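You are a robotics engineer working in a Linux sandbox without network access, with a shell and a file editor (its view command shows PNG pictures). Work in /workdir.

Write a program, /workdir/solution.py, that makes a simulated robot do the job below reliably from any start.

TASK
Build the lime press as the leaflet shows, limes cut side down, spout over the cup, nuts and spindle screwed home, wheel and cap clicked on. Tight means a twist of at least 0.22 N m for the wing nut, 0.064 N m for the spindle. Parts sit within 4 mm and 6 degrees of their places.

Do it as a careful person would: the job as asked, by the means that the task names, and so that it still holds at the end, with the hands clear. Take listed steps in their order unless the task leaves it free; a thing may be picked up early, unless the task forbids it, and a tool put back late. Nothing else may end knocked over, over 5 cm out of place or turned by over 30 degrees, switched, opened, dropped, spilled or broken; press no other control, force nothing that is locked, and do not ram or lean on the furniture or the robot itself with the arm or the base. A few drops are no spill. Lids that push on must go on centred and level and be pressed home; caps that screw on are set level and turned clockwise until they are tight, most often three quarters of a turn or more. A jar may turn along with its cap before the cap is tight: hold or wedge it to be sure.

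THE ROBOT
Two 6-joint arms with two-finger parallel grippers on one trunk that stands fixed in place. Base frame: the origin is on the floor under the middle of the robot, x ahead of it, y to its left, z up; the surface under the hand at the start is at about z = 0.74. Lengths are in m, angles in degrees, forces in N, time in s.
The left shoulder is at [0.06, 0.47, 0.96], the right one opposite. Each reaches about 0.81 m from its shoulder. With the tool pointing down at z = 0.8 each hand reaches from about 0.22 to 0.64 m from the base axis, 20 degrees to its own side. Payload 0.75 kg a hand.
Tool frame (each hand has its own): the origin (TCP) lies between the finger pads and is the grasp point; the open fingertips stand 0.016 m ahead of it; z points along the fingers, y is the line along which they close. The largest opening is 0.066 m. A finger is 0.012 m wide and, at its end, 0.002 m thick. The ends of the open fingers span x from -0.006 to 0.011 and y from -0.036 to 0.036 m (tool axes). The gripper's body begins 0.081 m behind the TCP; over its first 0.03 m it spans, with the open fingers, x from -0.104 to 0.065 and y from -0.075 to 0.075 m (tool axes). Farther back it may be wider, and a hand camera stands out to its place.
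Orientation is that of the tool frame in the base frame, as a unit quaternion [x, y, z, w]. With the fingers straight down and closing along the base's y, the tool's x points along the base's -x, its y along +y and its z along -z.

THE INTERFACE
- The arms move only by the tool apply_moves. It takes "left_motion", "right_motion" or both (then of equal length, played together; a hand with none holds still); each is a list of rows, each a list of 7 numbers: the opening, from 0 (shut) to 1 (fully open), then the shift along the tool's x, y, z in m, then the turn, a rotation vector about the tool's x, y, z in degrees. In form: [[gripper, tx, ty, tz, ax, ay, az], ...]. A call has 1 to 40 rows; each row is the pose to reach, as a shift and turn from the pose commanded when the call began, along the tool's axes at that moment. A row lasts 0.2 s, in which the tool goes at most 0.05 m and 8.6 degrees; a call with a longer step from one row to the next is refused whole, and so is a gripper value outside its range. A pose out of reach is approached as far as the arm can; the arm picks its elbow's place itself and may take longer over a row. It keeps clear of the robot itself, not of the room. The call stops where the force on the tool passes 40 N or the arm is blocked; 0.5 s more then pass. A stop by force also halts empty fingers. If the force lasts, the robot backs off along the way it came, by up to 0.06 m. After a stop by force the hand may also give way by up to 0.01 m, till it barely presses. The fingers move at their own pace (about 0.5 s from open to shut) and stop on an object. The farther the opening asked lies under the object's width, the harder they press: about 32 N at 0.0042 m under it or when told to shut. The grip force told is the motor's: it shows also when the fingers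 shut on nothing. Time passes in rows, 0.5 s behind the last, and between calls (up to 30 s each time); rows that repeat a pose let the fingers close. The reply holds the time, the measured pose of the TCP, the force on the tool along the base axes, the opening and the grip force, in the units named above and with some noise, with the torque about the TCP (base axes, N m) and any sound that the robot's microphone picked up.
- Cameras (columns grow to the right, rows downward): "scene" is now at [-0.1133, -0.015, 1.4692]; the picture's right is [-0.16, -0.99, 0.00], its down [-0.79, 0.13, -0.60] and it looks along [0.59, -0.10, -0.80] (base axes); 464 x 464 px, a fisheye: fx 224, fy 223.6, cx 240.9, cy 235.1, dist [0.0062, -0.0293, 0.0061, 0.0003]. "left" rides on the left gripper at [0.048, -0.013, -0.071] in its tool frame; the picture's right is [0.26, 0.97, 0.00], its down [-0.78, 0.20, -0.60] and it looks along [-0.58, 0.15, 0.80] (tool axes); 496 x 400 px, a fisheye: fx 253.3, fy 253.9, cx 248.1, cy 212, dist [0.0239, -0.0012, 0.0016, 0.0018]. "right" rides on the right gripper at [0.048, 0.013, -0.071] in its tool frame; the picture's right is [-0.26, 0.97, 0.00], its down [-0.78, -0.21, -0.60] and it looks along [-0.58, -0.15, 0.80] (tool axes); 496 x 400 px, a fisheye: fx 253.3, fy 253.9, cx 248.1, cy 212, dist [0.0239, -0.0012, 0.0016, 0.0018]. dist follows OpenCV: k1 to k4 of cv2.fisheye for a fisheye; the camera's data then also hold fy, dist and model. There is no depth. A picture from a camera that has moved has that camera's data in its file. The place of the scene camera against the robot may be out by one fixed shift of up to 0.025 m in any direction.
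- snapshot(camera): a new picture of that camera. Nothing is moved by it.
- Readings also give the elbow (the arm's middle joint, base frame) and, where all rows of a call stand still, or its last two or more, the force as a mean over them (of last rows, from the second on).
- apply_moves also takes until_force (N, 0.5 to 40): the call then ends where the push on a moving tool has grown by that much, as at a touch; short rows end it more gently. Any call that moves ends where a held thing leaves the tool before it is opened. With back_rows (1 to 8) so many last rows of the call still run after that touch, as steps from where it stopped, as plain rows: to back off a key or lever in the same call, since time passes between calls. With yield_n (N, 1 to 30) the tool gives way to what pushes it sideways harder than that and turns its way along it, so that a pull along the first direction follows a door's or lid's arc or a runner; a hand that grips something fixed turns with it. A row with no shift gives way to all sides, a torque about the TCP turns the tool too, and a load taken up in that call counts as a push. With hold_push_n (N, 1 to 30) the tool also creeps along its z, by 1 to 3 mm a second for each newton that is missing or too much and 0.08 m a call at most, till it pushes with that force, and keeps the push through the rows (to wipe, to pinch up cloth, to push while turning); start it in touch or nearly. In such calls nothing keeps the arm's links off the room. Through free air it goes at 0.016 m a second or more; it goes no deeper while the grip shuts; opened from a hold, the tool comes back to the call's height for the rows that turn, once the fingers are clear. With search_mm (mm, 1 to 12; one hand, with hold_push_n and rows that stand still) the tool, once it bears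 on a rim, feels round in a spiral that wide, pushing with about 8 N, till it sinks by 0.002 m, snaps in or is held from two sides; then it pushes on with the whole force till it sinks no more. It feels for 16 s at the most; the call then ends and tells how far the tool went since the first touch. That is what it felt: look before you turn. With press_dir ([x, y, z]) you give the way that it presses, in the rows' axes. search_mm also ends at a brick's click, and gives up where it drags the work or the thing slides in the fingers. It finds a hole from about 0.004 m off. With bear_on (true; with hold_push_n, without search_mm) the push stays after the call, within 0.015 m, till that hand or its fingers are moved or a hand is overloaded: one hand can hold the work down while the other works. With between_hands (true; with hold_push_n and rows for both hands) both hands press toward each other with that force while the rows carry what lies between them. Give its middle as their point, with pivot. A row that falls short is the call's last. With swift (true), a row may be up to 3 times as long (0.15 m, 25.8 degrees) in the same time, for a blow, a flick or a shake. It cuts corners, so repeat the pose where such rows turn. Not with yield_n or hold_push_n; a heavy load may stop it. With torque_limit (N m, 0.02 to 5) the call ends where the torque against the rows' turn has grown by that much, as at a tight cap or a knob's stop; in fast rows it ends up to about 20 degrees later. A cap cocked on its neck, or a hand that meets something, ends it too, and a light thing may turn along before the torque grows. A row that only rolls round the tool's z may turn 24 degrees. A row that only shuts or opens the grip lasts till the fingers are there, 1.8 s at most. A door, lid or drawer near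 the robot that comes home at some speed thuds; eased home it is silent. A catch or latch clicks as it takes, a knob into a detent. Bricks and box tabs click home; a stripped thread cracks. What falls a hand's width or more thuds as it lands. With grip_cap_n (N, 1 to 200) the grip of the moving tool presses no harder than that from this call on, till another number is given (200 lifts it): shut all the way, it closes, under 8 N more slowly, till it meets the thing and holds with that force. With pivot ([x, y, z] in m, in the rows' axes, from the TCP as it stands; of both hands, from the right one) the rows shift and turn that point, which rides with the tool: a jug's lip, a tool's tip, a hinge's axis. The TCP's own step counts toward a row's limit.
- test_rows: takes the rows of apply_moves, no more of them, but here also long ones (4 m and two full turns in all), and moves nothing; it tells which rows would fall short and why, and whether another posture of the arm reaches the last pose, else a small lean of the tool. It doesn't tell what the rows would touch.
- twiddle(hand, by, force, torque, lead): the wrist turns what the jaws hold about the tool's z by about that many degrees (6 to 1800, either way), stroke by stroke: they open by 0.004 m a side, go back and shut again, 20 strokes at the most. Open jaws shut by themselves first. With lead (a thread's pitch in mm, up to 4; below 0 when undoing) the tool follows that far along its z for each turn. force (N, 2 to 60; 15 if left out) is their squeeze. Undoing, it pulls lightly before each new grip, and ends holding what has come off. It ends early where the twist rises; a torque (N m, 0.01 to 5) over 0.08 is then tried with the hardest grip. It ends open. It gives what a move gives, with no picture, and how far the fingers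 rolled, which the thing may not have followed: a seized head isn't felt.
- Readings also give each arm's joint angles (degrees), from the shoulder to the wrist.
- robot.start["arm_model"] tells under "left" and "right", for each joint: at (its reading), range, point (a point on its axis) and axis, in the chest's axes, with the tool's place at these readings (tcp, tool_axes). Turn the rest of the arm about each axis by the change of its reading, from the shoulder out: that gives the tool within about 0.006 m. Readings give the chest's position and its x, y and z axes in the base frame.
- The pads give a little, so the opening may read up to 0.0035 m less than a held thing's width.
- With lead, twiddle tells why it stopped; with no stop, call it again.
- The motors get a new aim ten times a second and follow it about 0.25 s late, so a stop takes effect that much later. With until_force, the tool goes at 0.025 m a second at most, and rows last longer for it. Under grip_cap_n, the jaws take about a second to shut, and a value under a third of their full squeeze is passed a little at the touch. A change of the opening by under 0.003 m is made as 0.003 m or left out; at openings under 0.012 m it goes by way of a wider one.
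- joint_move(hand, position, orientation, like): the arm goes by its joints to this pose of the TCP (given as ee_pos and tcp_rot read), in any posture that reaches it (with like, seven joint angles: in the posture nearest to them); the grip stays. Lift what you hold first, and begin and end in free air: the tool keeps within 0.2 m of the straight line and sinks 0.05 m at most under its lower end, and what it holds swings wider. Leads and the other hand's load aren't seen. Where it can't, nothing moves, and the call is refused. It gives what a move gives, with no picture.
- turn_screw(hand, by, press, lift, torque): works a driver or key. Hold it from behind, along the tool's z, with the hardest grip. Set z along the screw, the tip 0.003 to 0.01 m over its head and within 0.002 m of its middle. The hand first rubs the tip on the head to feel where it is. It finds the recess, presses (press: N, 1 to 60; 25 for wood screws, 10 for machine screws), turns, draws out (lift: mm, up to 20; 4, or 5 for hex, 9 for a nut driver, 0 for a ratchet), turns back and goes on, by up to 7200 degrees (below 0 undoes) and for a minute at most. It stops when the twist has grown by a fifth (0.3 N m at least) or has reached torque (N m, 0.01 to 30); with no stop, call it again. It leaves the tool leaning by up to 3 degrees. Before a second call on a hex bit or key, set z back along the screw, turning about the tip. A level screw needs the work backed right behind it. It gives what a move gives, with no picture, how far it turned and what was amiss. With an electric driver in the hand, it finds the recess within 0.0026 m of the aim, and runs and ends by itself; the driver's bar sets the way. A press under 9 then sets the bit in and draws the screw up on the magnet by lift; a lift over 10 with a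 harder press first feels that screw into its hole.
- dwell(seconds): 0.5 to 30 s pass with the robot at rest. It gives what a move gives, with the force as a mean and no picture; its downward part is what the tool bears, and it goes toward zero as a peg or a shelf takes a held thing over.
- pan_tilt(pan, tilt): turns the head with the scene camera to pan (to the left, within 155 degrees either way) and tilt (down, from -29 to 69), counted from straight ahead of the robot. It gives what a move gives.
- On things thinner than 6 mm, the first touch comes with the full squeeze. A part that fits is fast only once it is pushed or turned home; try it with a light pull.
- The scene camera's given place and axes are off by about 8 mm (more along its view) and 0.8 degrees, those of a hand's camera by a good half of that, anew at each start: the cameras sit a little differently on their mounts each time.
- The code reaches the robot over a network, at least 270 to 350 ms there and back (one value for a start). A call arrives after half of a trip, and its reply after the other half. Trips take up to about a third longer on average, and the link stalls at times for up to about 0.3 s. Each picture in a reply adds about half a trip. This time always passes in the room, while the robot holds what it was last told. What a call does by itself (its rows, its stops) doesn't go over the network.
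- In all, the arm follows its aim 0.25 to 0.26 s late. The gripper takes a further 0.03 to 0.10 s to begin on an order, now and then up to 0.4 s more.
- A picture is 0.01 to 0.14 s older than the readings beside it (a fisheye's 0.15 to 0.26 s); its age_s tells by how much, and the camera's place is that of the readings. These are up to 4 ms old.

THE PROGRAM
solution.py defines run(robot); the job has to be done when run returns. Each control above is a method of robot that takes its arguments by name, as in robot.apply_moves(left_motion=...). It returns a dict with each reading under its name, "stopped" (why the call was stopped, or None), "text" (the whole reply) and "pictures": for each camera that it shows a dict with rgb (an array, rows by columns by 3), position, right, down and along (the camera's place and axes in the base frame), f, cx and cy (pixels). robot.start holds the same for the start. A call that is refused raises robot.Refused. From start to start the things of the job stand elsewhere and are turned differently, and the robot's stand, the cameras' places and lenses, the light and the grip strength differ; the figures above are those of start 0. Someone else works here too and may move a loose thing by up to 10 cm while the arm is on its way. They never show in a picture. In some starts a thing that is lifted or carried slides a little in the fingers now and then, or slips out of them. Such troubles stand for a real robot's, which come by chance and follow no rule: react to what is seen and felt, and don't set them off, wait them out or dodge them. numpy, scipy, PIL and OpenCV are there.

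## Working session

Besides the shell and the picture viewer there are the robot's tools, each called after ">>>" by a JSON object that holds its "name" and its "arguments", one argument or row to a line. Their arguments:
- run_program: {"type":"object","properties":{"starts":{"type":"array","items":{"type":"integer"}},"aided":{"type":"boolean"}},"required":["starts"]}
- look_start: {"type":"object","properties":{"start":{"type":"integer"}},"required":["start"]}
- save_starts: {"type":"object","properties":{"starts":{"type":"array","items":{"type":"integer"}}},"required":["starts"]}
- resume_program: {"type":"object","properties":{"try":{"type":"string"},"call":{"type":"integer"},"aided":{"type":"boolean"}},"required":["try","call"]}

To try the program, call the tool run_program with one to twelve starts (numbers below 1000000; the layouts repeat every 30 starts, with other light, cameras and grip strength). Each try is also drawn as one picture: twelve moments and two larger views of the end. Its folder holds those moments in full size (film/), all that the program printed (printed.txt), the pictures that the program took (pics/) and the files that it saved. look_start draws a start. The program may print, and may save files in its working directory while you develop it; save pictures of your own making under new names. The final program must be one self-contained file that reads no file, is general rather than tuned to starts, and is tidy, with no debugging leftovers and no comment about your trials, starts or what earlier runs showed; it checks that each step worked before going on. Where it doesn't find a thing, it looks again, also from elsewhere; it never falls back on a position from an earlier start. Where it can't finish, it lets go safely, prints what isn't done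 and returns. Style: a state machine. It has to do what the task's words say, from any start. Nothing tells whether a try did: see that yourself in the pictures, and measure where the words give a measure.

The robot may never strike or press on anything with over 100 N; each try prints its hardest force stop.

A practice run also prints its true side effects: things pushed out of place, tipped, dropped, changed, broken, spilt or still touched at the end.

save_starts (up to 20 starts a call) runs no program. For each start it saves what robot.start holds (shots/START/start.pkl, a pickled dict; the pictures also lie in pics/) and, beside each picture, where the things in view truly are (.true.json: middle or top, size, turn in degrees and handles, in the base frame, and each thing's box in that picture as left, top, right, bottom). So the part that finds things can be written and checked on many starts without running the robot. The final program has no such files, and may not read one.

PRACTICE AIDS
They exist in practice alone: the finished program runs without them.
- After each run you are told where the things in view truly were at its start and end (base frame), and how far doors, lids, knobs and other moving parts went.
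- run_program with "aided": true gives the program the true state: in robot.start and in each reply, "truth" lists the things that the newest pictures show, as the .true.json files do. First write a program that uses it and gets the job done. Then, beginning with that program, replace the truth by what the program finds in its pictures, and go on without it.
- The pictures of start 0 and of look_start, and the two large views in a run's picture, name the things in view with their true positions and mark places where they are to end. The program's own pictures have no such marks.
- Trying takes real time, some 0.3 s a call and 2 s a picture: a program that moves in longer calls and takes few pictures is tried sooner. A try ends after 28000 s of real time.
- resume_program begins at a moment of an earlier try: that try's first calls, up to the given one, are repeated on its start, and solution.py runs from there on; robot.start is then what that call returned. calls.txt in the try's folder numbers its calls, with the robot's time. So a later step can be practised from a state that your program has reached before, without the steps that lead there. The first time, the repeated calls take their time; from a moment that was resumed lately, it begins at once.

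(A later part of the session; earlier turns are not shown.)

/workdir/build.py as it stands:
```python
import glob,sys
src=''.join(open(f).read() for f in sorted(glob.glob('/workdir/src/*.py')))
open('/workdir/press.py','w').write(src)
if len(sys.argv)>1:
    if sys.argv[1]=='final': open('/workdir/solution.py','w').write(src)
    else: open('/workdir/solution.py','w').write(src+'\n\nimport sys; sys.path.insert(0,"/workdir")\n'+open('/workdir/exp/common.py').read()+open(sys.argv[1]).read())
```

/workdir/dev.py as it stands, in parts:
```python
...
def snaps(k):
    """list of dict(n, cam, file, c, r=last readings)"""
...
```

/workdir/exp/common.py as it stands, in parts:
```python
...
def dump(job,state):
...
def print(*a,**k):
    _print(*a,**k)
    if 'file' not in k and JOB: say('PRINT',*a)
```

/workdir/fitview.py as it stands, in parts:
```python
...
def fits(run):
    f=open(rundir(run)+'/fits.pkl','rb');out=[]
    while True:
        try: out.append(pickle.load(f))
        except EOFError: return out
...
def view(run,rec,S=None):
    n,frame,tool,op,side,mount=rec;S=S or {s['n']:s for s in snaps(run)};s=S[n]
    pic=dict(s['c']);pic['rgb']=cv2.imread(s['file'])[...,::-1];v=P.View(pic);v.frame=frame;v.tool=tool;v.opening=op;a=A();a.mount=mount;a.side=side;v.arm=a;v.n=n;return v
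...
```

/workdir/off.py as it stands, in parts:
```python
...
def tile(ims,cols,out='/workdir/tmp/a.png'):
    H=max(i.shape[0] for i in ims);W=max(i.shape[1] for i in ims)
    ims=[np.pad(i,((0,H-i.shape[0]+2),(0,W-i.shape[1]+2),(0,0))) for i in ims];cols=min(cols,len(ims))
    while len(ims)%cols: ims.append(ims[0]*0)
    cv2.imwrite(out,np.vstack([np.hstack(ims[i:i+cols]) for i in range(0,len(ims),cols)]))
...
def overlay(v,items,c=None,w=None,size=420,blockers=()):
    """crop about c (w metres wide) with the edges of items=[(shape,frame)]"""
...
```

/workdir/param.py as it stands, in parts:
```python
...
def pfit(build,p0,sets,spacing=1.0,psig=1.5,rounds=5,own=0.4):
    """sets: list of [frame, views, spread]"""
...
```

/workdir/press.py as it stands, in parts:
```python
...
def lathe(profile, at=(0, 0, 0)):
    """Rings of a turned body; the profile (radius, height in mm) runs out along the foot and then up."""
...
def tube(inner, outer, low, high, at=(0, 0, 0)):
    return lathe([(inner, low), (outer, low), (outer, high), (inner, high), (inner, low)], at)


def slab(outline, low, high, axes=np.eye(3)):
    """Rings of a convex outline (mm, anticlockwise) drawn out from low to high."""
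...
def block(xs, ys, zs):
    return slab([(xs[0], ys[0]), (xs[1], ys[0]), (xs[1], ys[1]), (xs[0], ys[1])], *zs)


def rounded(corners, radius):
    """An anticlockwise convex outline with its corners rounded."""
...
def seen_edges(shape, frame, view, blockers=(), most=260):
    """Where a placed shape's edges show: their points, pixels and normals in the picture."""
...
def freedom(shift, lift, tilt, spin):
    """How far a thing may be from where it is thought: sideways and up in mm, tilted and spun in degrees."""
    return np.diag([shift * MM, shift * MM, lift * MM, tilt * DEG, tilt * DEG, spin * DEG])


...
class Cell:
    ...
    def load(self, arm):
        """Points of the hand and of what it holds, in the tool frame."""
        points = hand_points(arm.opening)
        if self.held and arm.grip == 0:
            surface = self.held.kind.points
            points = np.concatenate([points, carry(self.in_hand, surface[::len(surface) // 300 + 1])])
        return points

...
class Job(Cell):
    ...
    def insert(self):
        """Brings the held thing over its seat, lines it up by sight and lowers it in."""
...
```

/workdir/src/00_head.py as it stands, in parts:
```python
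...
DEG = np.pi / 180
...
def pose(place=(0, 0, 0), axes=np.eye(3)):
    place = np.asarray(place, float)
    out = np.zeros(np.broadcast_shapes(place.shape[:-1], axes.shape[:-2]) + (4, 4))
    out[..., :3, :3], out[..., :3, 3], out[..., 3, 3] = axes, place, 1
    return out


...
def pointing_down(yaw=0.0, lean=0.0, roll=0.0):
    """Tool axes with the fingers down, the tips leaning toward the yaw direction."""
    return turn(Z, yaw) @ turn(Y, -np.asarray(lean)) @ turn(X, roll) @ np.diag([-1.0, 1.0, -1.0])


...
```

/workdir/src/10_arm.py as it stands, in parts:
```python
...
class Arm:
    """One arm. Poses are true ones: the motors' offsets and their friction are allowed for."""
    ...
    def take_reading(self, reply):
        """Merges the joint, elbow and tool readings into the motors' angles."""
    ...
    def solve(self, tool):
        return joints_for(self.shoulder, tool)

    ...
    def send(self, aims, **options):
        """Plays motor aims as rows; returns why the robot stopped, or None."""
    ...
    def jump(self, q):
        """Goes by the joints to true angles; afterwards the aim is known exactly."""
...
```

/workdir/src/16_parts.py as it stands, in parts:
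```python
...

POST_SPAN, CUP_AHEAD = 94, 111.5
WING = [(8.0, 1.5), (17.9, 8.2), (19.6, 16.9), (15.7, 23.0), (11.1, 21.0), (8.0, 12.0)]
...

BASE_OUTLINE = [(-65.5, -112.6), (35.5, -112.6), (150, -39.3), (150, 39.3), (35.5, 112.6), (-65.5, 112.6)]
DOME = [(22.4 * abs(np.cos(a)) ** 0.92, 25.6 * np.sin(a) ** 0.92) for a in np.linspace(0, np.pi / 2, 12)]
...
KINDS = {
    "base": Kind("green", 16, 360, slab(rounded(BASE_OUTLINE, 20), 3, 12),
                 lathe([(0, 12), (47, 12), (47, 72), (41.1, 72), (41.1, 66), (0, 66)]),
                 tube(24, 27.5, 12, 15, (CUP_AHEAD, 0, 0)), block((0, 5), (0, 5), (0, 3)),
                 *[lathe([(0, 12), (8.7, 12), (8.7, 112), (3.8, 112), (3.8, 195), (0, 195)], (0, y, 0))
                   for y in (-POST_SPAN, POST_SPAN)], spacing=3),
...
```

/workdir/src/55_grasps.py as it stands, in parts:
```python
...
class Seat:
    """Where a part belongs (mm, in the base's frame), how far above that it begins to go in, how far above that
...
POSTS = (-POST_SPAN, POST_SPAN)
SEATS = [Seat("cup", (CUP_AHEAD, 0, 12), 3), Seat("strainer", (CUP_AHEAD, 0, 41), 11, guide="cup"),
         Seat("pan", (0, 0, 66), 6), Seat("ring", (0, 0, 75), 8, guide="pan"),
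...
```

```bash
cd /workdir && cat > tmp/pb.py <<'E'
import sys;sys.path.insert(0,'/workdir')
from param import *
import fitview as FV
from dev import snaps
F=FV.fits('015');S={s['n']:s for s in snaps('015')}
recs={r[0]:r for f in F for r in f['views']}
B=[f for f in F if f['name']=='base']
print([ (f['views'][-1][0]) for f in B])
def build(low,top,rt,ri,ro,ca,pr,pt,pi_,pf,st,rod,x0,x1,x2,y1,y2,ch):
    O=[(x0,-y1),(x1,-y1),(x2,-y2),(x2,y2),(x1,y1),(x0,y1)]
    return [slab(rounded(O,20),low,top),lathe([(0,top),(pr,top),(pr,pt),(pi_,pt),(pi_,pf),(0,pf)]),tube(ri,ro,top,rt,(ca,0,0)),*[lathe([(0,top),(8.7,top),(8.7,st),(3.8,st),(3.8,195),(0,195)],(0,y,0)) for y in(-rod,rod)]]
for top in (12,15,16):
  p0=dict(low=3,top=top,rt=top+3,ri=24,ro=27.5,ca=111.5,pr=47,pt=72,pi_=41.1,pf=66,st=112,rod=94,x0=-65.5,x1=35.5,x2=150,y1=112.6,y2=39.3,ch=0)
  sets=[[B[1]['frame'],[FV.view('015',recs[n],S) for n in (58,60)],P.freedom(2,2,.5,.5)],[[f for f in B if f['views'][-1][0]==127][0]['frame'],[FV.view('015',recs[n],S) for n in (75,90,92,125,127,129,140)],P.freedom(2,2,.5,.5)]]
  sh=pfit(build,p0,sets,spacing=2,rounds=4)
ims=[]
for f,W,_ in sets:
    for v in W[:4]:
        import off
        im=off.overlay(v,[],size=660)
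        k=660/2/248;M=np.array([[-k,0,330+k*248],[0,-k,330+k*200]])
        for p in P.seen_edges(sh,f,v,(),700)[1]@M[:,:2].T+M[:,2]: cv2.circle(im,tuple(np.round(p*16).astype(int).tolist()),12,(255,0,255),-1,cv2.LINE_AA,4)
        ims.append(im)
off.tile(ims,3)
E
python3 tmp/pb.py
```

```text
[58, 60, 75, 90, 92, 98, 105, 113, 127, 140, 142, 148, 158, 168, 174, 181, 191, 201, 214, 227, 229, 239, 249, 256, 262, 270, 277, 287, 297, 307, 317, 327, 341, 353, 355, 365, 375, 381, 391, 397]
0.50 low=5.5(1.1) top=11.5(0.4) rt=13.4(0.4) ri=24.4(0.1) ro=28.7(0.1) ca=111.2(0.2) pr=46.8(0.1) pt=71.3(0.3) pi_=41.0(0.1) pf=65.6(0.3) st=111.6(0.3) rod=93.8(0.1) x0=-65.6(0.3) x1=34.9(0.4) x2=149.6(0.2) y1=112.3(0.2) y2=39.5(0.1) ch=0.0(1.5) [np.float64(1.1), np.float64(0.7)]
0.51 low=5.6(1.1) top=11.8(0.4) rt=17.6(0.4) ri=24.9(0.1) ro=29.1(0.1) ca=111.2(0.2) pr=46.8(0.1) pt=71.3(0.3) pi_=41.0(0.1) pf=65.7(0.3) st=111.6(0.3) rod=93.7(0.1) x0=-65.6(0.3) x1=34.9(0.4) x2=149.6(0.2) y1=112.2(0.2) y2=39.5(0.1) ch=0.0(1.5) [np.float64(1.1), np.float64(0.6)]
0.51 low=6.2(1.1) top=13.0(0.4) rt=19.1(0.4) ri=24.8(0.1) ro=29.3(0.1) ca=111.3(0.2) pr=46.8(0.1) pt=72.6(0.3) pi_=41.0(0.1) pf=67.0(0.3) st=112.9(0.3) rod=93.8(0.1) x0=-65.5(0.3) x1=35.0(0.4) x2=149.7(0.2) y1=112.2(0.2) y2=39.5(0.1) ch=0.0(1.5) [np.float64(-0.2), np.float64(-0.7)]
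```

View /workdir/tmp/a.png

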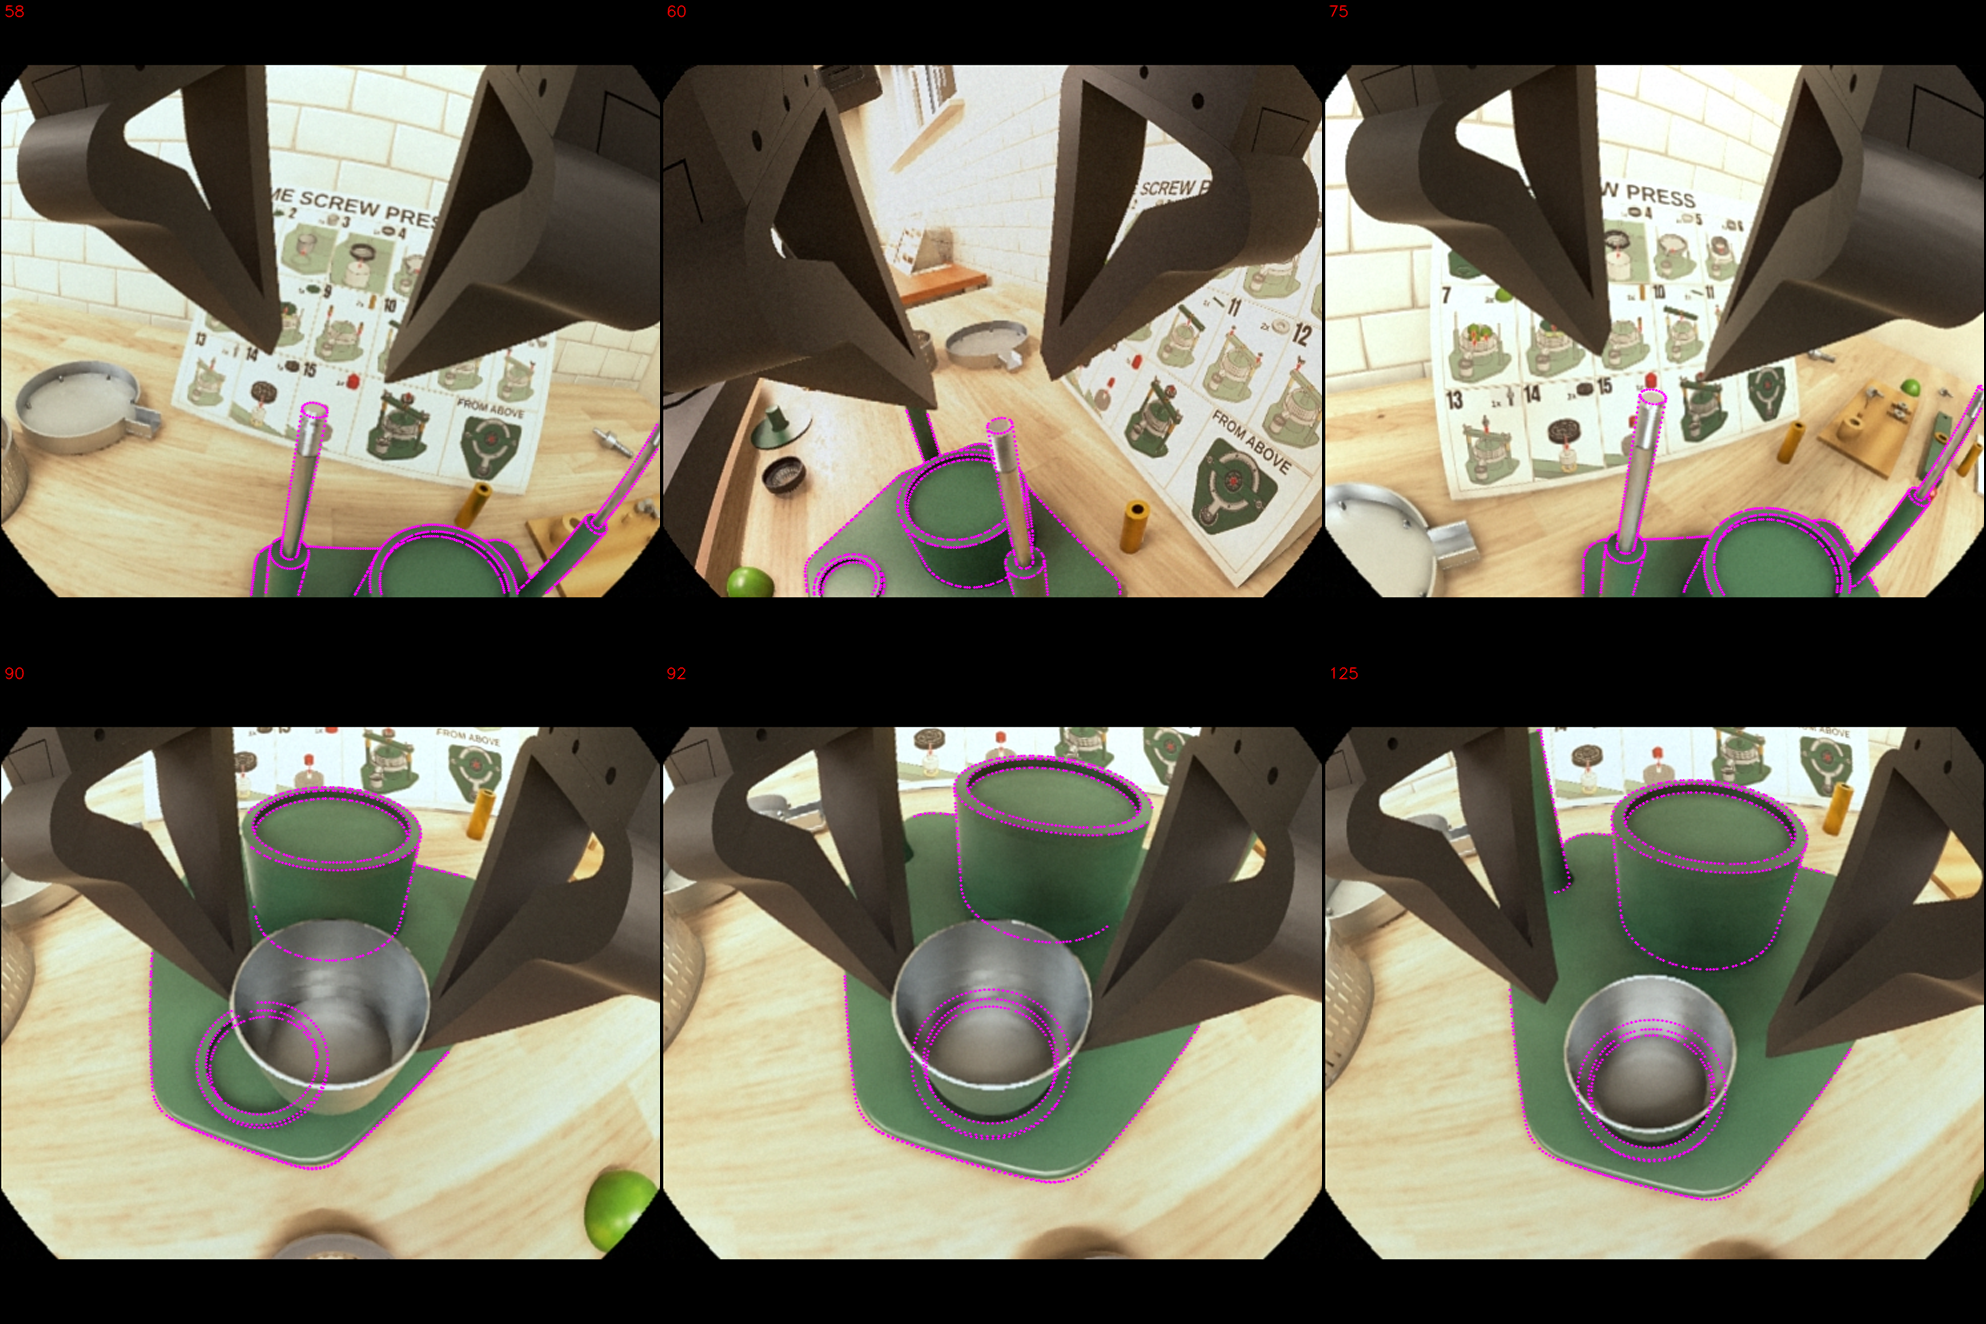

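```bash
cd /workdir && python3 - <<'E'
s=open('tmp/pb.py').read()
i=s.index('def build');j=s.index('ims=[]')
s=s[:i]+'''
def build(low,top,rt,ri,ro,ca,pr,pt,pi_,pf,st,rod,x0,x1,x2,y1,y2,cr,rr,rtop,sr):
    O=[(x0,-y1),(x1,-y1),(x2,-y2),(x2,y2),(x1,y1),(x0,y1)]
    return [slab(rounded(O,cr),low,top),lathe([(0,15),(pr,15),(pr,pt),(pi_,pt),(pi_,pf),(0,pf)]),tube(ri,ro,15,rt,(ca,0,0)),*[lathe([(0,15),(sr,15),(sr,st),(rr,st),(rr,rtop),(0,rtop)],(0,y,0)) for y in(-rod,rod)]]
for low,top in ((3,12),(10,14),(12,15)):
  p0=dict(low=low,top=top,rt=18,ri=24.8,ro=29,ca=111.3,pr=46.8,pt=72,pi_=41.1,pf=66,st=112,rod=94,x0=-65.5,x1=35.5,x2=149.5,y1=112.3,y2=39.3,cr=20,rr=3.8,rtop=195,sr=8.7)
  sets=[[B[1]['frame'],[FV.view('015',recs[n],S) for n in (58,60)],P.freedom(2,2,.5,.5)],[[f for f in B if f['views'][-1][0]==127][0]['frame'],[FV.view('015',recs[n],S) for n in (75,90,92,125,127,129,140)],P.freedom(2,2,.5,.5)]]
  sh=pfit(build,p0,sets,spacing=2,rounds=5)
'''+s[j:]
open('tmp/pb.py','w').write(s)
E
python3 tmp/pb.py
```

```text
[58, 60, 75, 90, 92, 98, 105, 113, 127, 140, 142, 148, 158, 168, 174, 181, 191, 201, 214, 227, 229, 239, 249, 256, 262, 270, 277, 287, 297, 307, 317, 327, 341, 353, 355, 365, 375, 381, 391, 397]
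0.51 low=5.8(1.1) top=12.2(0.4) rt=19.1(0.3) ri=24.5(0.1) ro=28.9(0.1) ca=111.6(0.2) pr=46.7(0.1) pt=72.0(0.3) pi_=40.9(0.1) pf=66.4(0.3) st=112.2(0.4) rod=93.7(0.1) x0=-65.6(0.3) x1=35.0(0.4) x2=149.5(0.2) y1=112.3(0.3) y2=39.4(0.1) cr=24.9(0.7) rr=3.7(0.1) rtop=195.5(0.4) sr=8.6(0.1) [np.float64(0.5), np.float64(0.1)]
0.52 low=10.1(1.0) top=12.7(0.4) rt=19.5(0.3) ri=24.5(0.1) ro=29.0(0.1) ca=111.6(0.2) pr=46.7(0.1) pt=72.4(0.3) pi_=40.9(0.1) pf=66.8(0.3) st=112.7(0.4) rod=93.7(0.1) x0=-65.7(0.3) x1=34.9(0.4) x2=149.6(0.2) y1=112.4(0.3) y2=39.3(0.1) cr=24.9(0.8) rr=3.7(0.1) rtop=195.8(0.4) sr=8.6(0.1) [np.float64(0.1), np.float64(-0.4)]
0.52 low=11.2(1.0) top=12.8(0.3) rt=19.7(0.3) ri=24.6(0.1) ro=29.1(0.1) ca=111.5(0.2) pr=46.7(0.1) pt=72.5(0.3) pi_=41.0(0.1) pf=66.9(0.3) st=112.8(0.4) rod=93.7(0.1) x0=-65.6(0.3) x1=35.0(0.5) x2=149.6(0.2) y1=112.3(0.3) y2=39.3(0.1) cr=26.0(0.7) rr=3.7(0.1) rtop=196.0(0.4) sr=8.6(0.1) [np.float64(-0.1), np.float64(-0.5)]
```

```bash
cd /workdir && python3 - <<'E'
s=open('src/16_parts.py').read()
s=s.replace("POST_SPAN, CUP_AHEAD = 94, 111.5","POST_SPAN, CUP_AHEAD = 93.8, 111.5")
s=s.replace("BASE_OUTLINE = [(-65.5, -112.6), (35.5, -112.6), (150, -39.3), (150, 39.3), (35.5, 112.6), (-65.5, 112.6)]",
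"BASE_OUTLINE = [(-65.6, -112.4), (35, -112.4), (149.6, -39.4), (149.6, 39.4), (35, 112.4), (-65.6, 112.4)]")
s=s.replace("""slab(rounded(BASE_OUTLINE, 20), 3, 12),
                 lathe([(0, 12), (47, 12), (47, 72), (41.1, 72), (41.1, 66), (0, 66)]),
                 tube(24, 27.5, 12, 15, (CUP_AHEAD, 0, 0)), block((0, 5), (0, 5), (0, 3)),
                 *[lathe([(0, 12), (8.7, 12), (8.7, 112), (3.8, 112), (3.8, 195), (0, 195)], (0, y, 0))""",
"""slab(rounded(BASE_OUTLINE, 25), 5, 12.3),
                 lathe([(0, 15), (46.8, 15), (46.8, 72), (41, 72), (41, 66), (0, 66)]),
                 tube(24.5, 29, 15, 19, (CUP_AHEAD, 0, 0)), block((0, 5), (0, 5), (0, 5)),
                 *[lathe([(0, 15), (8.65, 15), (8.65, 112), (3.75, 112), (3.75, 195), (0, 195)], (0, y, 0))""")
open('src/16_parts.py','w').write(s)
s=open('src/60_plan.py').read()
s=s.replace("rounded(BASE_OUTLINE, 20)","rounded(BASE_OUTLINE, 25)")
open('src/60_plan.py','w').write(s)
s=open('src/55_grasps.py').read()
s=s.replace('Seat("cup", (CUP_AHEAD, 0, 12), 3), Seat("strainer", (CUP_AHEAD, 0, 41), 11','Seat("cup", (CUP_AHEAD, 0, 15), 4), Seat("strainer", (CUP_AHEAD, 0, 44), 11')
open('src/55_grasps.py','w').write(s)
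E
cat > exp/fric.py <<'E'
def run(robot):
    robot=dev.Log(robot);a=Arm(robot,'left');out=[]
    def play(aims,tag):
        a.send([np.array(x) for x in aims]);out.append((tag,a.reply['clock'],a.aim.copy(),a.motor.copy(),a.force.copy()))
    def wait(t,tag):
        a.take_reading(robot.dwell(seconds=t));out.append((tag,a.reply['clock'],a.aim.copy(),a.motor.copy(),a.force.copy()))
    rng=np.random.default_rng(0)
    for P,T in enumerate((pose((.45,.2,.96),pointing_down(-40*DEG)),pose((.32,.30,.9),pointing_down(20*DEG)))):
        a.jump(a.solve(T));q0=a.aim.copy();W=np.array([.3,1,.45,.3,.3,.3])*DEG
        for s in (1,-1):
            play([q0-s*4*W,q0-s*4*W,q0-s*4*W,q0-s*3*W,q0-s*2*W,q0-s*W,q0],('arrive',P,s))
            for t in (.5,.5,1,2,4,8): wait(t,('creep',P,s))
            play([q0-s*4*W,q0-s*4*W,q0-s*4*W,q0-s*3*W,q0-s*2*W,q0-s*W,q0,q0,q0],('arrive3',P,s))
            for k in range(1,17): play([q0-s*k*.2*W]*2,('back',P,s))
        for name,amps,hold in (('d1',np.linspace(2,.5,7),2),('d2',np.linspace(2,.2,10),2),('d3',np.linspace(3,.3,19),1),('d4',np.linspace(1.6,.4,13),3)):
            for k in range(6):
                d=rng.choice([-4,4],6)*W
                play([q0+d]*3+[q0+d*.5,q0],('pre',P,name))
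                play([q0+(-1)**i*A*W for i,A in enumerate(amps) for _ in range(hold)]+[q0],(name,P,k))
    pickle.dump(out,open('fric.pkl','wb'))
E
python3 build.py exp/fric.py
```

```text
(no output)
```

>>> {"name": "run_program", "arguments": {
  "starts": [0]
}}

```text
start 0: the program ran to its end; ended at 553 s after 194 calls; force stops 0; side effects: none; picture: runs/016_start0/film.png
truly, at the start (base frame, m): screw press base middle [0.397, 0.083, 0.837], turned -88.0 degrees; juice cup middle [0.22, -0.076, 0.76], turned 32.0 degrees; pip strainer middle [0.262, 0.252, 0.751], turned -103.0 degrees; juice pan middle [0.433, 0.302, 0.754], turned -85.0 degrees; slotted press ring middle [0.464, 0.468, 0.765], turned 86.0 degrees; brass sieve middle [0.311, 0.543, 0.752], turned -69.0 degrees; lime half middle [0.226, 0.108, 0.753], turned 24.0 degrees; lime half middle [0.223, -0.21, 0.761], turned 65.0 degrees; lime half middle [0.446, -0.39, 0.753], turned 23.0 degrees; press plate middle [0.237, 0.391, 0.759], turned -97.0 degrees; crossbar middle [0.365, -0.211, 0.75], turned -90.0 degrees; brass sleeve middle [0.54, 0.011, 0.765], turned 100.0 degrees; washer middle [0.447, -0.22, 0.757], turned -90.0 degrees; brass sleeve middle [0.316, -0.175, 0.765], turned 30.0 degrees; washer middle [0.447, -0.26, 0.757], turned -90.0 degrees; wing nut middle [0.369, -0.455, 0.748], turned -150.0 degrees
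truly, at the end (base frame, m): screw press base middle [0.397, 0.084, 0.837], turned -88.0 degrees; juice cup middle [0.22, -0.076, 0.76], turned 32.0 degrees; pip strainer middle [0.262, 0.252, 0.751], turned -103.0 degrees; juice pan middle [0.433, 0.302, 0.754], turned -85.0 degrees; slotted press ring middle [0.464, 0.468, 0.765], turned 86.0 degrees; brass sieve middle [0.311, 0.543, 0.752], turned -69.0 degrees; lime half middle [0.226, 0.108, 0.753], turned 24.0 degrees; lime half middle [0.223, -0.21, 0.761], turned 65.0 degrees; lime half middle [0.446, -0.39, 0.753], turned 23.0 degrees; press plate middle [0.237, 0.391, 0.759], turned -97.0 degrees; crossbar middle [0.365, -0.211, 0.75], turned -90.0 degrees; brass sleeve middle [0.54, 0.011, 0.765], turned 100.0 degrees; washer middle [0.447, -0.22, 0.757], turned -90.0 degrees; brass sleeve middle [0.316, -0.175, 0.765], turned 30.0 degrees; washer middle [0.447, -0.26, 0.757], turned -90.0 degrees; wing nut middle [0.369, -0.455, 0.748], turned -150.0 degrees
```

```bash
cd /workdir && python3 - <<'E'
import pickle,numpy as np
np.set_printoptions(precision=2,suppress=True,linewidth=200)
o=pickle.load(open('runs/016_start0/fric.pkl','rb'))
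q0={}
for tag,t,aim,m,F in o:
    if tag[0]=='arrive': q0[tag[1]]=aim
    if tag[0]=='pre': continue
    if tag[1]==0 or tag[0][0]=='d' or tag[0] in('arrive','arrive3'): print(tag,f'{t:.1f}','aim',np.degrees(aim-q0[tag[1]])[1].round(2),'q',np.degrees(m-q0[tag[1]]),F.round(1))
E
```

```text
('arrive', 0, 1) 3.8 aim 0.0 q [-0.22  0.35  0.17 -0.1  -0.23 -0.08] [-2.   0.9  0.9]
('creep', 0, 1) 5.1 aim 0.0 q [-0.21  0.44  0.13 -0.1  -0.16 -0.02] [-2.1  1.2  1.3]
('creep', 0, 1) 6.4 aim 0.0 q [-0.19  0.46  0.14 -0.1  -0.13 -0.01] [-2.4  1.4  0.3]
('creep', 0, 1) 8.2 aim 0.0 q [-0.2   0.49  0.14 -0.06 -0.08 -0.02] [-1.9  1.4  0.2]
('creep', 0, 1) 11.0 aim 0.0 q [-0.19  0.54  0.15 -0.08 -0.07 -0.02] [-1.4  0.6  0.5]
('creep', 0, 1) 15.8 aim 0.0 q [-0.12  0.57  0.25 -0.09 -0.05  0.01] [-1.6  0.1  1. ]
('creep', 0, 1) 24.6 aim 0.0 q [-0.11  0.65  0.29 -0.08 -0.06 -0.04] [-1.5  0.9 -0.2]
('arrive3', 0, 1) 27.2 aim 0.0 q [-0.15  0.11  0.36 -0.29 -0.26  0.12] [ 1.  -1.6  2.4]
('back', 0, 1) 28.4 aim -0.2 q [-0.13  0.11  0.39 -0.3  -0.01  0.13] [-3.1  2.1  0. ]
('back', 0, 1) 29.6 aim -0.4 q [-0.13  0.13  0.38 -0.28 -0.02  0.19] [-3.8  2.6 -1.5]
('back', 0, 1) 30.8 aim -0.6 q [-0.14  0.15  0.38 -0.19 -0.28  0.18] [-0.5  1.3  1.3]
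('back', 0, 1) 32.0 aim -0.8 q [-0.13  0.13  0.23 -0.19 -0.07  0.18] [-6.7  5.2 -3.1]
('back', 0, 1) 33.2 aim -1.0 q [-0.12  0.14  0.17 -0.3  -0.05 -0.24] [-4.8  2.6 -1.8]
('back', 0, 1) 34.5 aim -1.2 q [-0.31  0.12  0.12 -0.3  -0.15 -0.43] [-0.7  0.3 -2.3]
('back', 0, 1) 35.7 aim -1.4 q [-0.3   0.11  0.06 -0.33 -0.14 -0.43] [-2.2  1.7 -3.1]
('back', 0, 1) 36.9 aim -1.6 q [-0.32  0.09 -0.15 -0.44 -0.36 -0.49] [ 4.8 -3.5 -1. ]
('back', 0, 1) 38.1 aim -1.8 q [-0.44  0.07 -0.18 -0.45 -0.37 -0.54] [-1.9  0.8 -3.9]
('back', 0, 1) 39.3 aim -2.0 q [-0.43 -0.02 -0.3  -0.55 -0.37 -0.48] [-0.1  0.  -5.1]
('back', 0, 1) 40.5 aim -2.2 q [-0.41 -0.06 -0.43 -0.65 -0.34 -0.51] [ 1.1  0.5 -3.5]
('back', 0, 1) 41.7 aim -2.4 q [-0.53 -0.39 -0.57 -0.68 -0.67 -0.68] [ 6.1 -4.2 -1. ]
('back', 0, 1) 42.9 aim -2.6 q [-0.68 -0.43 -0.79 -0.68 -0.55 -0.84] [-0.2  0.6 -5.2]
('back', 0, 1) 44.1 aim -2.8 q [-0.68 -0.75 -0.87 -0.81 -0.57 -0.84] [ 5.1 -4.3 -1.4]
('back', 0, 1) 45.3 aim -3.0 q [-0.68 -1.14 -0.88 -0.85 -0.65 -0.79] [ 6.5 -4.4 -0.8]
('back', 0, 1) 46.5 aim -3.2 q [-0.78 -1.34 -0.9  -0.91 -0.86 -0.93] [ 6.4 -4.1 -0.4]
('arrive', 0, -1) 48.9 aim 0.0 q [0.2  2.14 0.62 0.29 0.32 0.18] [ 0.7 -0.2 -4.3]
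('creep', 0, -1) 50.2 aim 0.0 q [0.22 2.07 0.48 0.18 0.35 0.19] [ 0.   0.4 -3.9]
('creep', 0, -1) 51.5 aim 0.0 q [0.21 2.05 0.43 0.17 0.36 0.19] [ 3.6 -2.8 -2.2]
('creep', 0, -1) 53.3 aim 0.0 q [0.24 2.03 0.36 0.15 0.36 0.2 ] [ 4.1 -2.1 -2.6]
('creep', 0, -1) 56.1 aim 0.0 q [0.19 1.9  0.39 0.17 0.34 0.18] [ 3.8 -1.9 -1.5]
('creep', 0, -1) 60.9 aim 0.0 q [0.19 1.86 0.26 0.09 0.3  0.19] [ 3.1 -2.4 -1. ]
('creep', 0, -1) 69.7 aim 0.0 q [0.18 1.64 0.27 0.07 0.3  0.18] [ 3.2 -1.5 -0.5]
('arrive3', 0, -1) 72.3 aim 0.0 q [-0.11  2.24  0.47  0.22  0.37 -0.11] [ 1.3 -0.5 -4.5]
('back', 0, -1) 73.5 aim 0.2 q [-0.13  2.19  0.43  0.08  0.16 -0.12] [-0.5  0.3 -4.4]
('back', 0, -1) 74.7 aim 0.4 q [-0.14  2.16  0.43  0.08  0.18 -0.12] [ 4.8 -4.7 -1.2]
('back', 0, -1) 75.9 aim 0.6 q [-0.14  2.15  0.38  0.19  0.43 -0.13] [-4.1  2.3 -3.6]
('back', 0, -1) 77.1 aim 0.8 q [ 0.02  2.15  0.4   0.2   0.21 -0.01] [ 6.9 -5.6  2. ]
('back', 0, -1) 78.3 aim 1.0 q [0.15 2.16 0.66 0.2  0.25 0.22] [ 6.6 -4.5  1.6]
('back', 0, -1) 79.5 aim 1.2 q [0.24 2.14 0.84 0.22 0.29 0.38] [ 2.3 -2.5 -0.3]
('back', 0, -1) 80.8 aim 1.4 q [0.23 2.16 0.85 0.5  0.25 0.4 ] [ 4.4 -1.8  2.5]
('back', 0, -1) 82.0 aim 1.6 q [0.34 2.12 0.95 0.38 0.21 0.57] [ 2.9 -2.   2.8]
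('back', 0, -1) 83.2 aim 1.8 q [0.34 2.11 0.98 0.41 0.26 0.57] [ 1.2 -1.3  3.3]
('back', 0, -1) 84.4 aim 2.0 q [0.4  2.43 0.97 0.5  0.56 0.65] [-0.9  0.   1.6]
('back', 0, -1) 85.6 aim 2.2 q [0.44 2.67 1.05 0.45 0.82 0.68] [-4.3  2.4 -0.6]
('back', 0, -1) 86.8 aim 2.4 q [0.43 2.82 1.01 0.49 0.84 0.78] [-0.7  1.   1.9]
('back', 0, -1) 88.0 aim 2.6 q [0.74 3.16 1.06 0.56 0.95 0.79] [-2.3  1.6  1.3]
('back', 0, -1) 89.2 aim 2.8 q [0.74 3.21 1.17 0.6  0.87 0.79] [ 2.  -1.4  4.3]
('back', 0, -1) 90.4 aim 3.0 q [0.74 3.47 1.32 0.62 0.82 0.86] [-2.3  1.4  3. ]
('back', 0, -1) 91.6 aim 3.2 q [0.7  3.69 1.36 0.87 1.03 0.87] [-0.8  1.1  2. ]
('d1', 0, 0) 97.2 aim 0.0 q [-0.29  0.9   0.42 -0.02 -0.1  -0.4 ] [-0.6 -0.6  0.4]
('d1', 0, 1) 102.8 aim 0.0 q [-0.02  2.02 -0.25  0.1   0.14  0.2 ] [ 7.2 -5.9  0.6]
('d1', 0, 2) 108.5 aim 0.0 q [-0.3   0.89  0.56  0.12  0.23 -0.19] [ 1.8 -0.8  0. ]
('d1', 0, 3) 114.2 aim 0.0 q [ 0.03  1.39 -0.05  0.07  0.42  0.19] [-2.4  1.7 -1.5]
('d1', 0, 4) 119.9 aim 0.0 q [-0.08  1.14  0.58  0.03 -0.11  0.02] [-2.9  2.4 -2.1]
('d1', 0, 5) 125.7 aim 0.0 q [-0.04  1.17  0.64  0.08  0.1  -0.02] [-3.3  1.8 -2.1]
('d2', 0, 0) 132.5 aim 0.0 q [-0.22  0.94  0.77  0.1  -0.21 -0.22] [-5.1  3.6 -2.5]
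('d2', 0, 1) 139.3 aim 0.0 q [-0.01  1.13  0.5   0.02  0.03  0.11] [-0.7  0.3 -1.2]
('d2', 0, 2) 146.1 aim 0.0 q [-0.35  1.26  0.66  0.01  0.01 -0.43] [ 5.3 -2.9 -0.8]
('d2', 0, 3) 152.9 aim 0.0 q [-0.27  1.71  0.11 -0.09 -0.08 -0.28] [ 7.5 -5.3  1.1]
('d2', 0, 4) 159.7 aim 0.0 q [-0.08  1.37  0.31  0.01 -0.01  0.08] [-1.   1.  -1.8]
('d2', 0, 5) 166.5 aim 0.0 q [-0.02  0.92  0.57 -0.01  0.06  0.05] [-1.6  1.4 -0.8]
('d3', 0, 0) 174.4 aim 0.0 q [-0.17  1.04  1.15  0.02 -0.14 -0.01] [ 2.2 -1.8 -0.7]
('d3', 0, 1) 182.2 aim 0.0 q [-0.29  1.14 -0.11 -0.02  0.14 -0.12] [-0.7  0.2  0.2]
('d3', 0, 2) 190.0 aim 0.0 q [ 0.03  1.34  0.56  0.02 -0.13  0.23] [ 0.8  0.2 -2.4]
('d3', 0, 3) 197.8 aim 0.0 q [ 0.01  1.61  0.13  0.02 -0.07  0.22] [ 0.4  0.4 -2.9]
('d3', 0, 4) 205.6 aim 0.0 q [-0.08  0.79  0.64 -0.03  0.06 -0.14] [ 2.2 -0.9  1.5]
('d3', 0, 5) 213.4 aim 0.0 q [0.13 1.43 0.51 0.04 0.01 0.  ] [ 2.3 -2.5 -1.6]
('d4', 0, 0) 224.1 aim 0.0 q [-0.04  1.22  0.03  0.08  0.23 -0.23] [-0.5  1.2 -1.5]
('d4', 0, 1) 234.7 aim 0.0 q [-0.29  1.07  0.58  0.08 -0.15 -0.41] [ 2.2 -1.7  0.3]
('d4', 0, 2) 245.3 aim 0.0 q [-0.03  1.42  0.34  0.02 -0.09 -0.01] [ 6.5 -4.3  0.5]
('d4', 0, 3) 255.9 aim 0.0 q [ 0.08  1.14  0.84  0.01 -0.24 -0.01] [-2.2  1.9 -1.9]
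('d4', 0, 4) 266.5 aim 0.0 q [-0.07  0.85  0.84  0.11  0.01  0.18] [ 2.1 -0.5  0.3]
('d4', 0, 5) 277.1 aim 0.0 q [-0.12  1.22  0.38  0.11  0.02 -0.22] [-2.9  3.3 -2.7]
('arrive', 1, 1) 281.3 aim 0.0 q [-0.18 -0.16 -0.14 -0.09  0.09 -0.03] [ 1.3 -0.7  1.9]
('arrive3', 1, 1) 304.7 aim 0.0 q [-0.1   0.07  0.21 -0.38 -0.27 -0.02] [-0.5  0.1  2.9]
('arrive', 1, -1) 326.4 aim 0.0 q [0.27 0.95 0.99 0.02 0.29 0.21] [-0.7 -0.5 -4.4]
('arrive3', 1, -1) 349.8 aim 0.0 q [0.59 1.28 0.58 0.01 0.42 0.79] [ 0.7  0.1 -4.7]
('d1', 1, 0) 375.1 aim 0.0 q [ 0.29  0.69  0.62  0.   -0.34  0.1 ] [ 1.1 -1.  -1.4]
('d1', 1, 1) 380.7 aim 0.0 q [0.33 0.77 0.24 0.03 0.09 0.18] [ 0.1  0.1 -0.7]
('d1', 1, 2) 386.3 aim 0.0 q [ 0.26  0.43  1.    0.   -0.3   0.48] [-1.   0.2 -0.3]
('d1', 1, 3) 391.9 aim 0.0 q [ 0.42  0.84  0.43 -0.08  0.03  0.51] [-0.5  0.7 -1.7]
('d1', 1, 4) 397.5 aim 0.0 q [0.09 0.56 0.2  0.11 0.08 0.16] [-0.9 -0.1 -1.7]
('d1', 1, 5) 403.2 aim 0.0 q [ 0.21  0.56  0.66  0.08 -0.14 -0.05] [ 3.2 -1.2  0.2]
('d2', 1, 0) 410.0 aim 0.0 q [ 0.16  0.67  0.48 -0.12 -0.15  0.09] [ 2.4 -1.6 -0.3]
('d2', 1, 1) 416.8 aim 0.0 q [ 0.17  0.97  0.31  0.06 -0.13  0.16] [ 2.8 -1.2 -0.3]
('d2', 1, 2) 423.6 aim 0.0 q [0.21 0.69 0.42 0.03 0.01 0.18] [-2.7  0.5 -2.5]
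('d2', 1, 3) 430.4 aim 0.0 q [-0.08  0.14  0.89  0.01 -0.03 -0.05] [-2.6  1.5 -1.5]
('d2', 1, 4) 437.2 aim 0.0 q [ 0.15  0.75  0.2  -0.01  0.05  0.27] [ 4.8 -4.   0.7]
('d2', 1, 5) 444.1 aim 0.0 q [ 0.06  0.98  0.09  0.01 -0.03  0.28] [ 5.3 -3.   0.9]
('d3', 1, 0) 451.5 aim 0.0 q [ 0.01  0.44  0.75  0.09 -0.08  0.18] [-1.1  0.2 -2.3]
('d3', 1, 1) 458.9 aim 0.0 q [ 0.5   0.47  0.44 -0.1   0.1   0.35] [ 1.2 -0.7 -0.2]
('d3', 1, 2) 466.3 aim 0.0 q [ 0.16  0.55  0.67  0.   -0.09  0.27] [ 2.9 -3.1 -0.5]
('d3', 1, 3) 473.9 aim 0.0 q [0.17 0.94 0.1  0.01 0.1  0.07] [ 2.4 -0.7 -1.2]
('d3', 1, 4) 481.3 aim 0.0 q [ 0.22  0.75 -0.1   0.03  0.18  0.29] [ 2.4 -1.7  0.7]
('d3', 1, 5) 488.7 aim 0.0 q [ 0.23  1.09  0.06 -0.01 -0.12  0.26] [ 5.3 -4.4  1.3]
('d4', 1, 0) 499.4 aim 0.0 q [ 0.3   0.73  0.28 -0.11  0.1   0.47] [-0.7 -0.5 -1. ]
('d4', 1, 1) 510.0 aim 0.0 q [ 0.12  0.94  0.31  0.09 -0.1   0.17] [ 3.9 -1.7 -0.6]
('d4', 1, 2) 520.6 aim 0.0 q [ 0.1   0.7   0.41  0.08 -0.09  0.23] [ 1.  -0.6  0. ]
('d4', 1, 3) 531.2 aim 0.0 q [ 0.28  0.67  0.57 -0.05 -0.15  0.24] [-0.2  0.6 -0.5]
('d4', 1, 4) 541.8 aim 0.0 q [ 0.18  0.95  0.19 -0.07 -0.03  0.3 ] [ 4.1 -3.2  1.2]
('d4', 1, 5) 552.4 aim 0.0 q [ 0.35  0.65  0.27 -0.1  -0.01  0.28] [-1.2  2.3 -1. ]
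```

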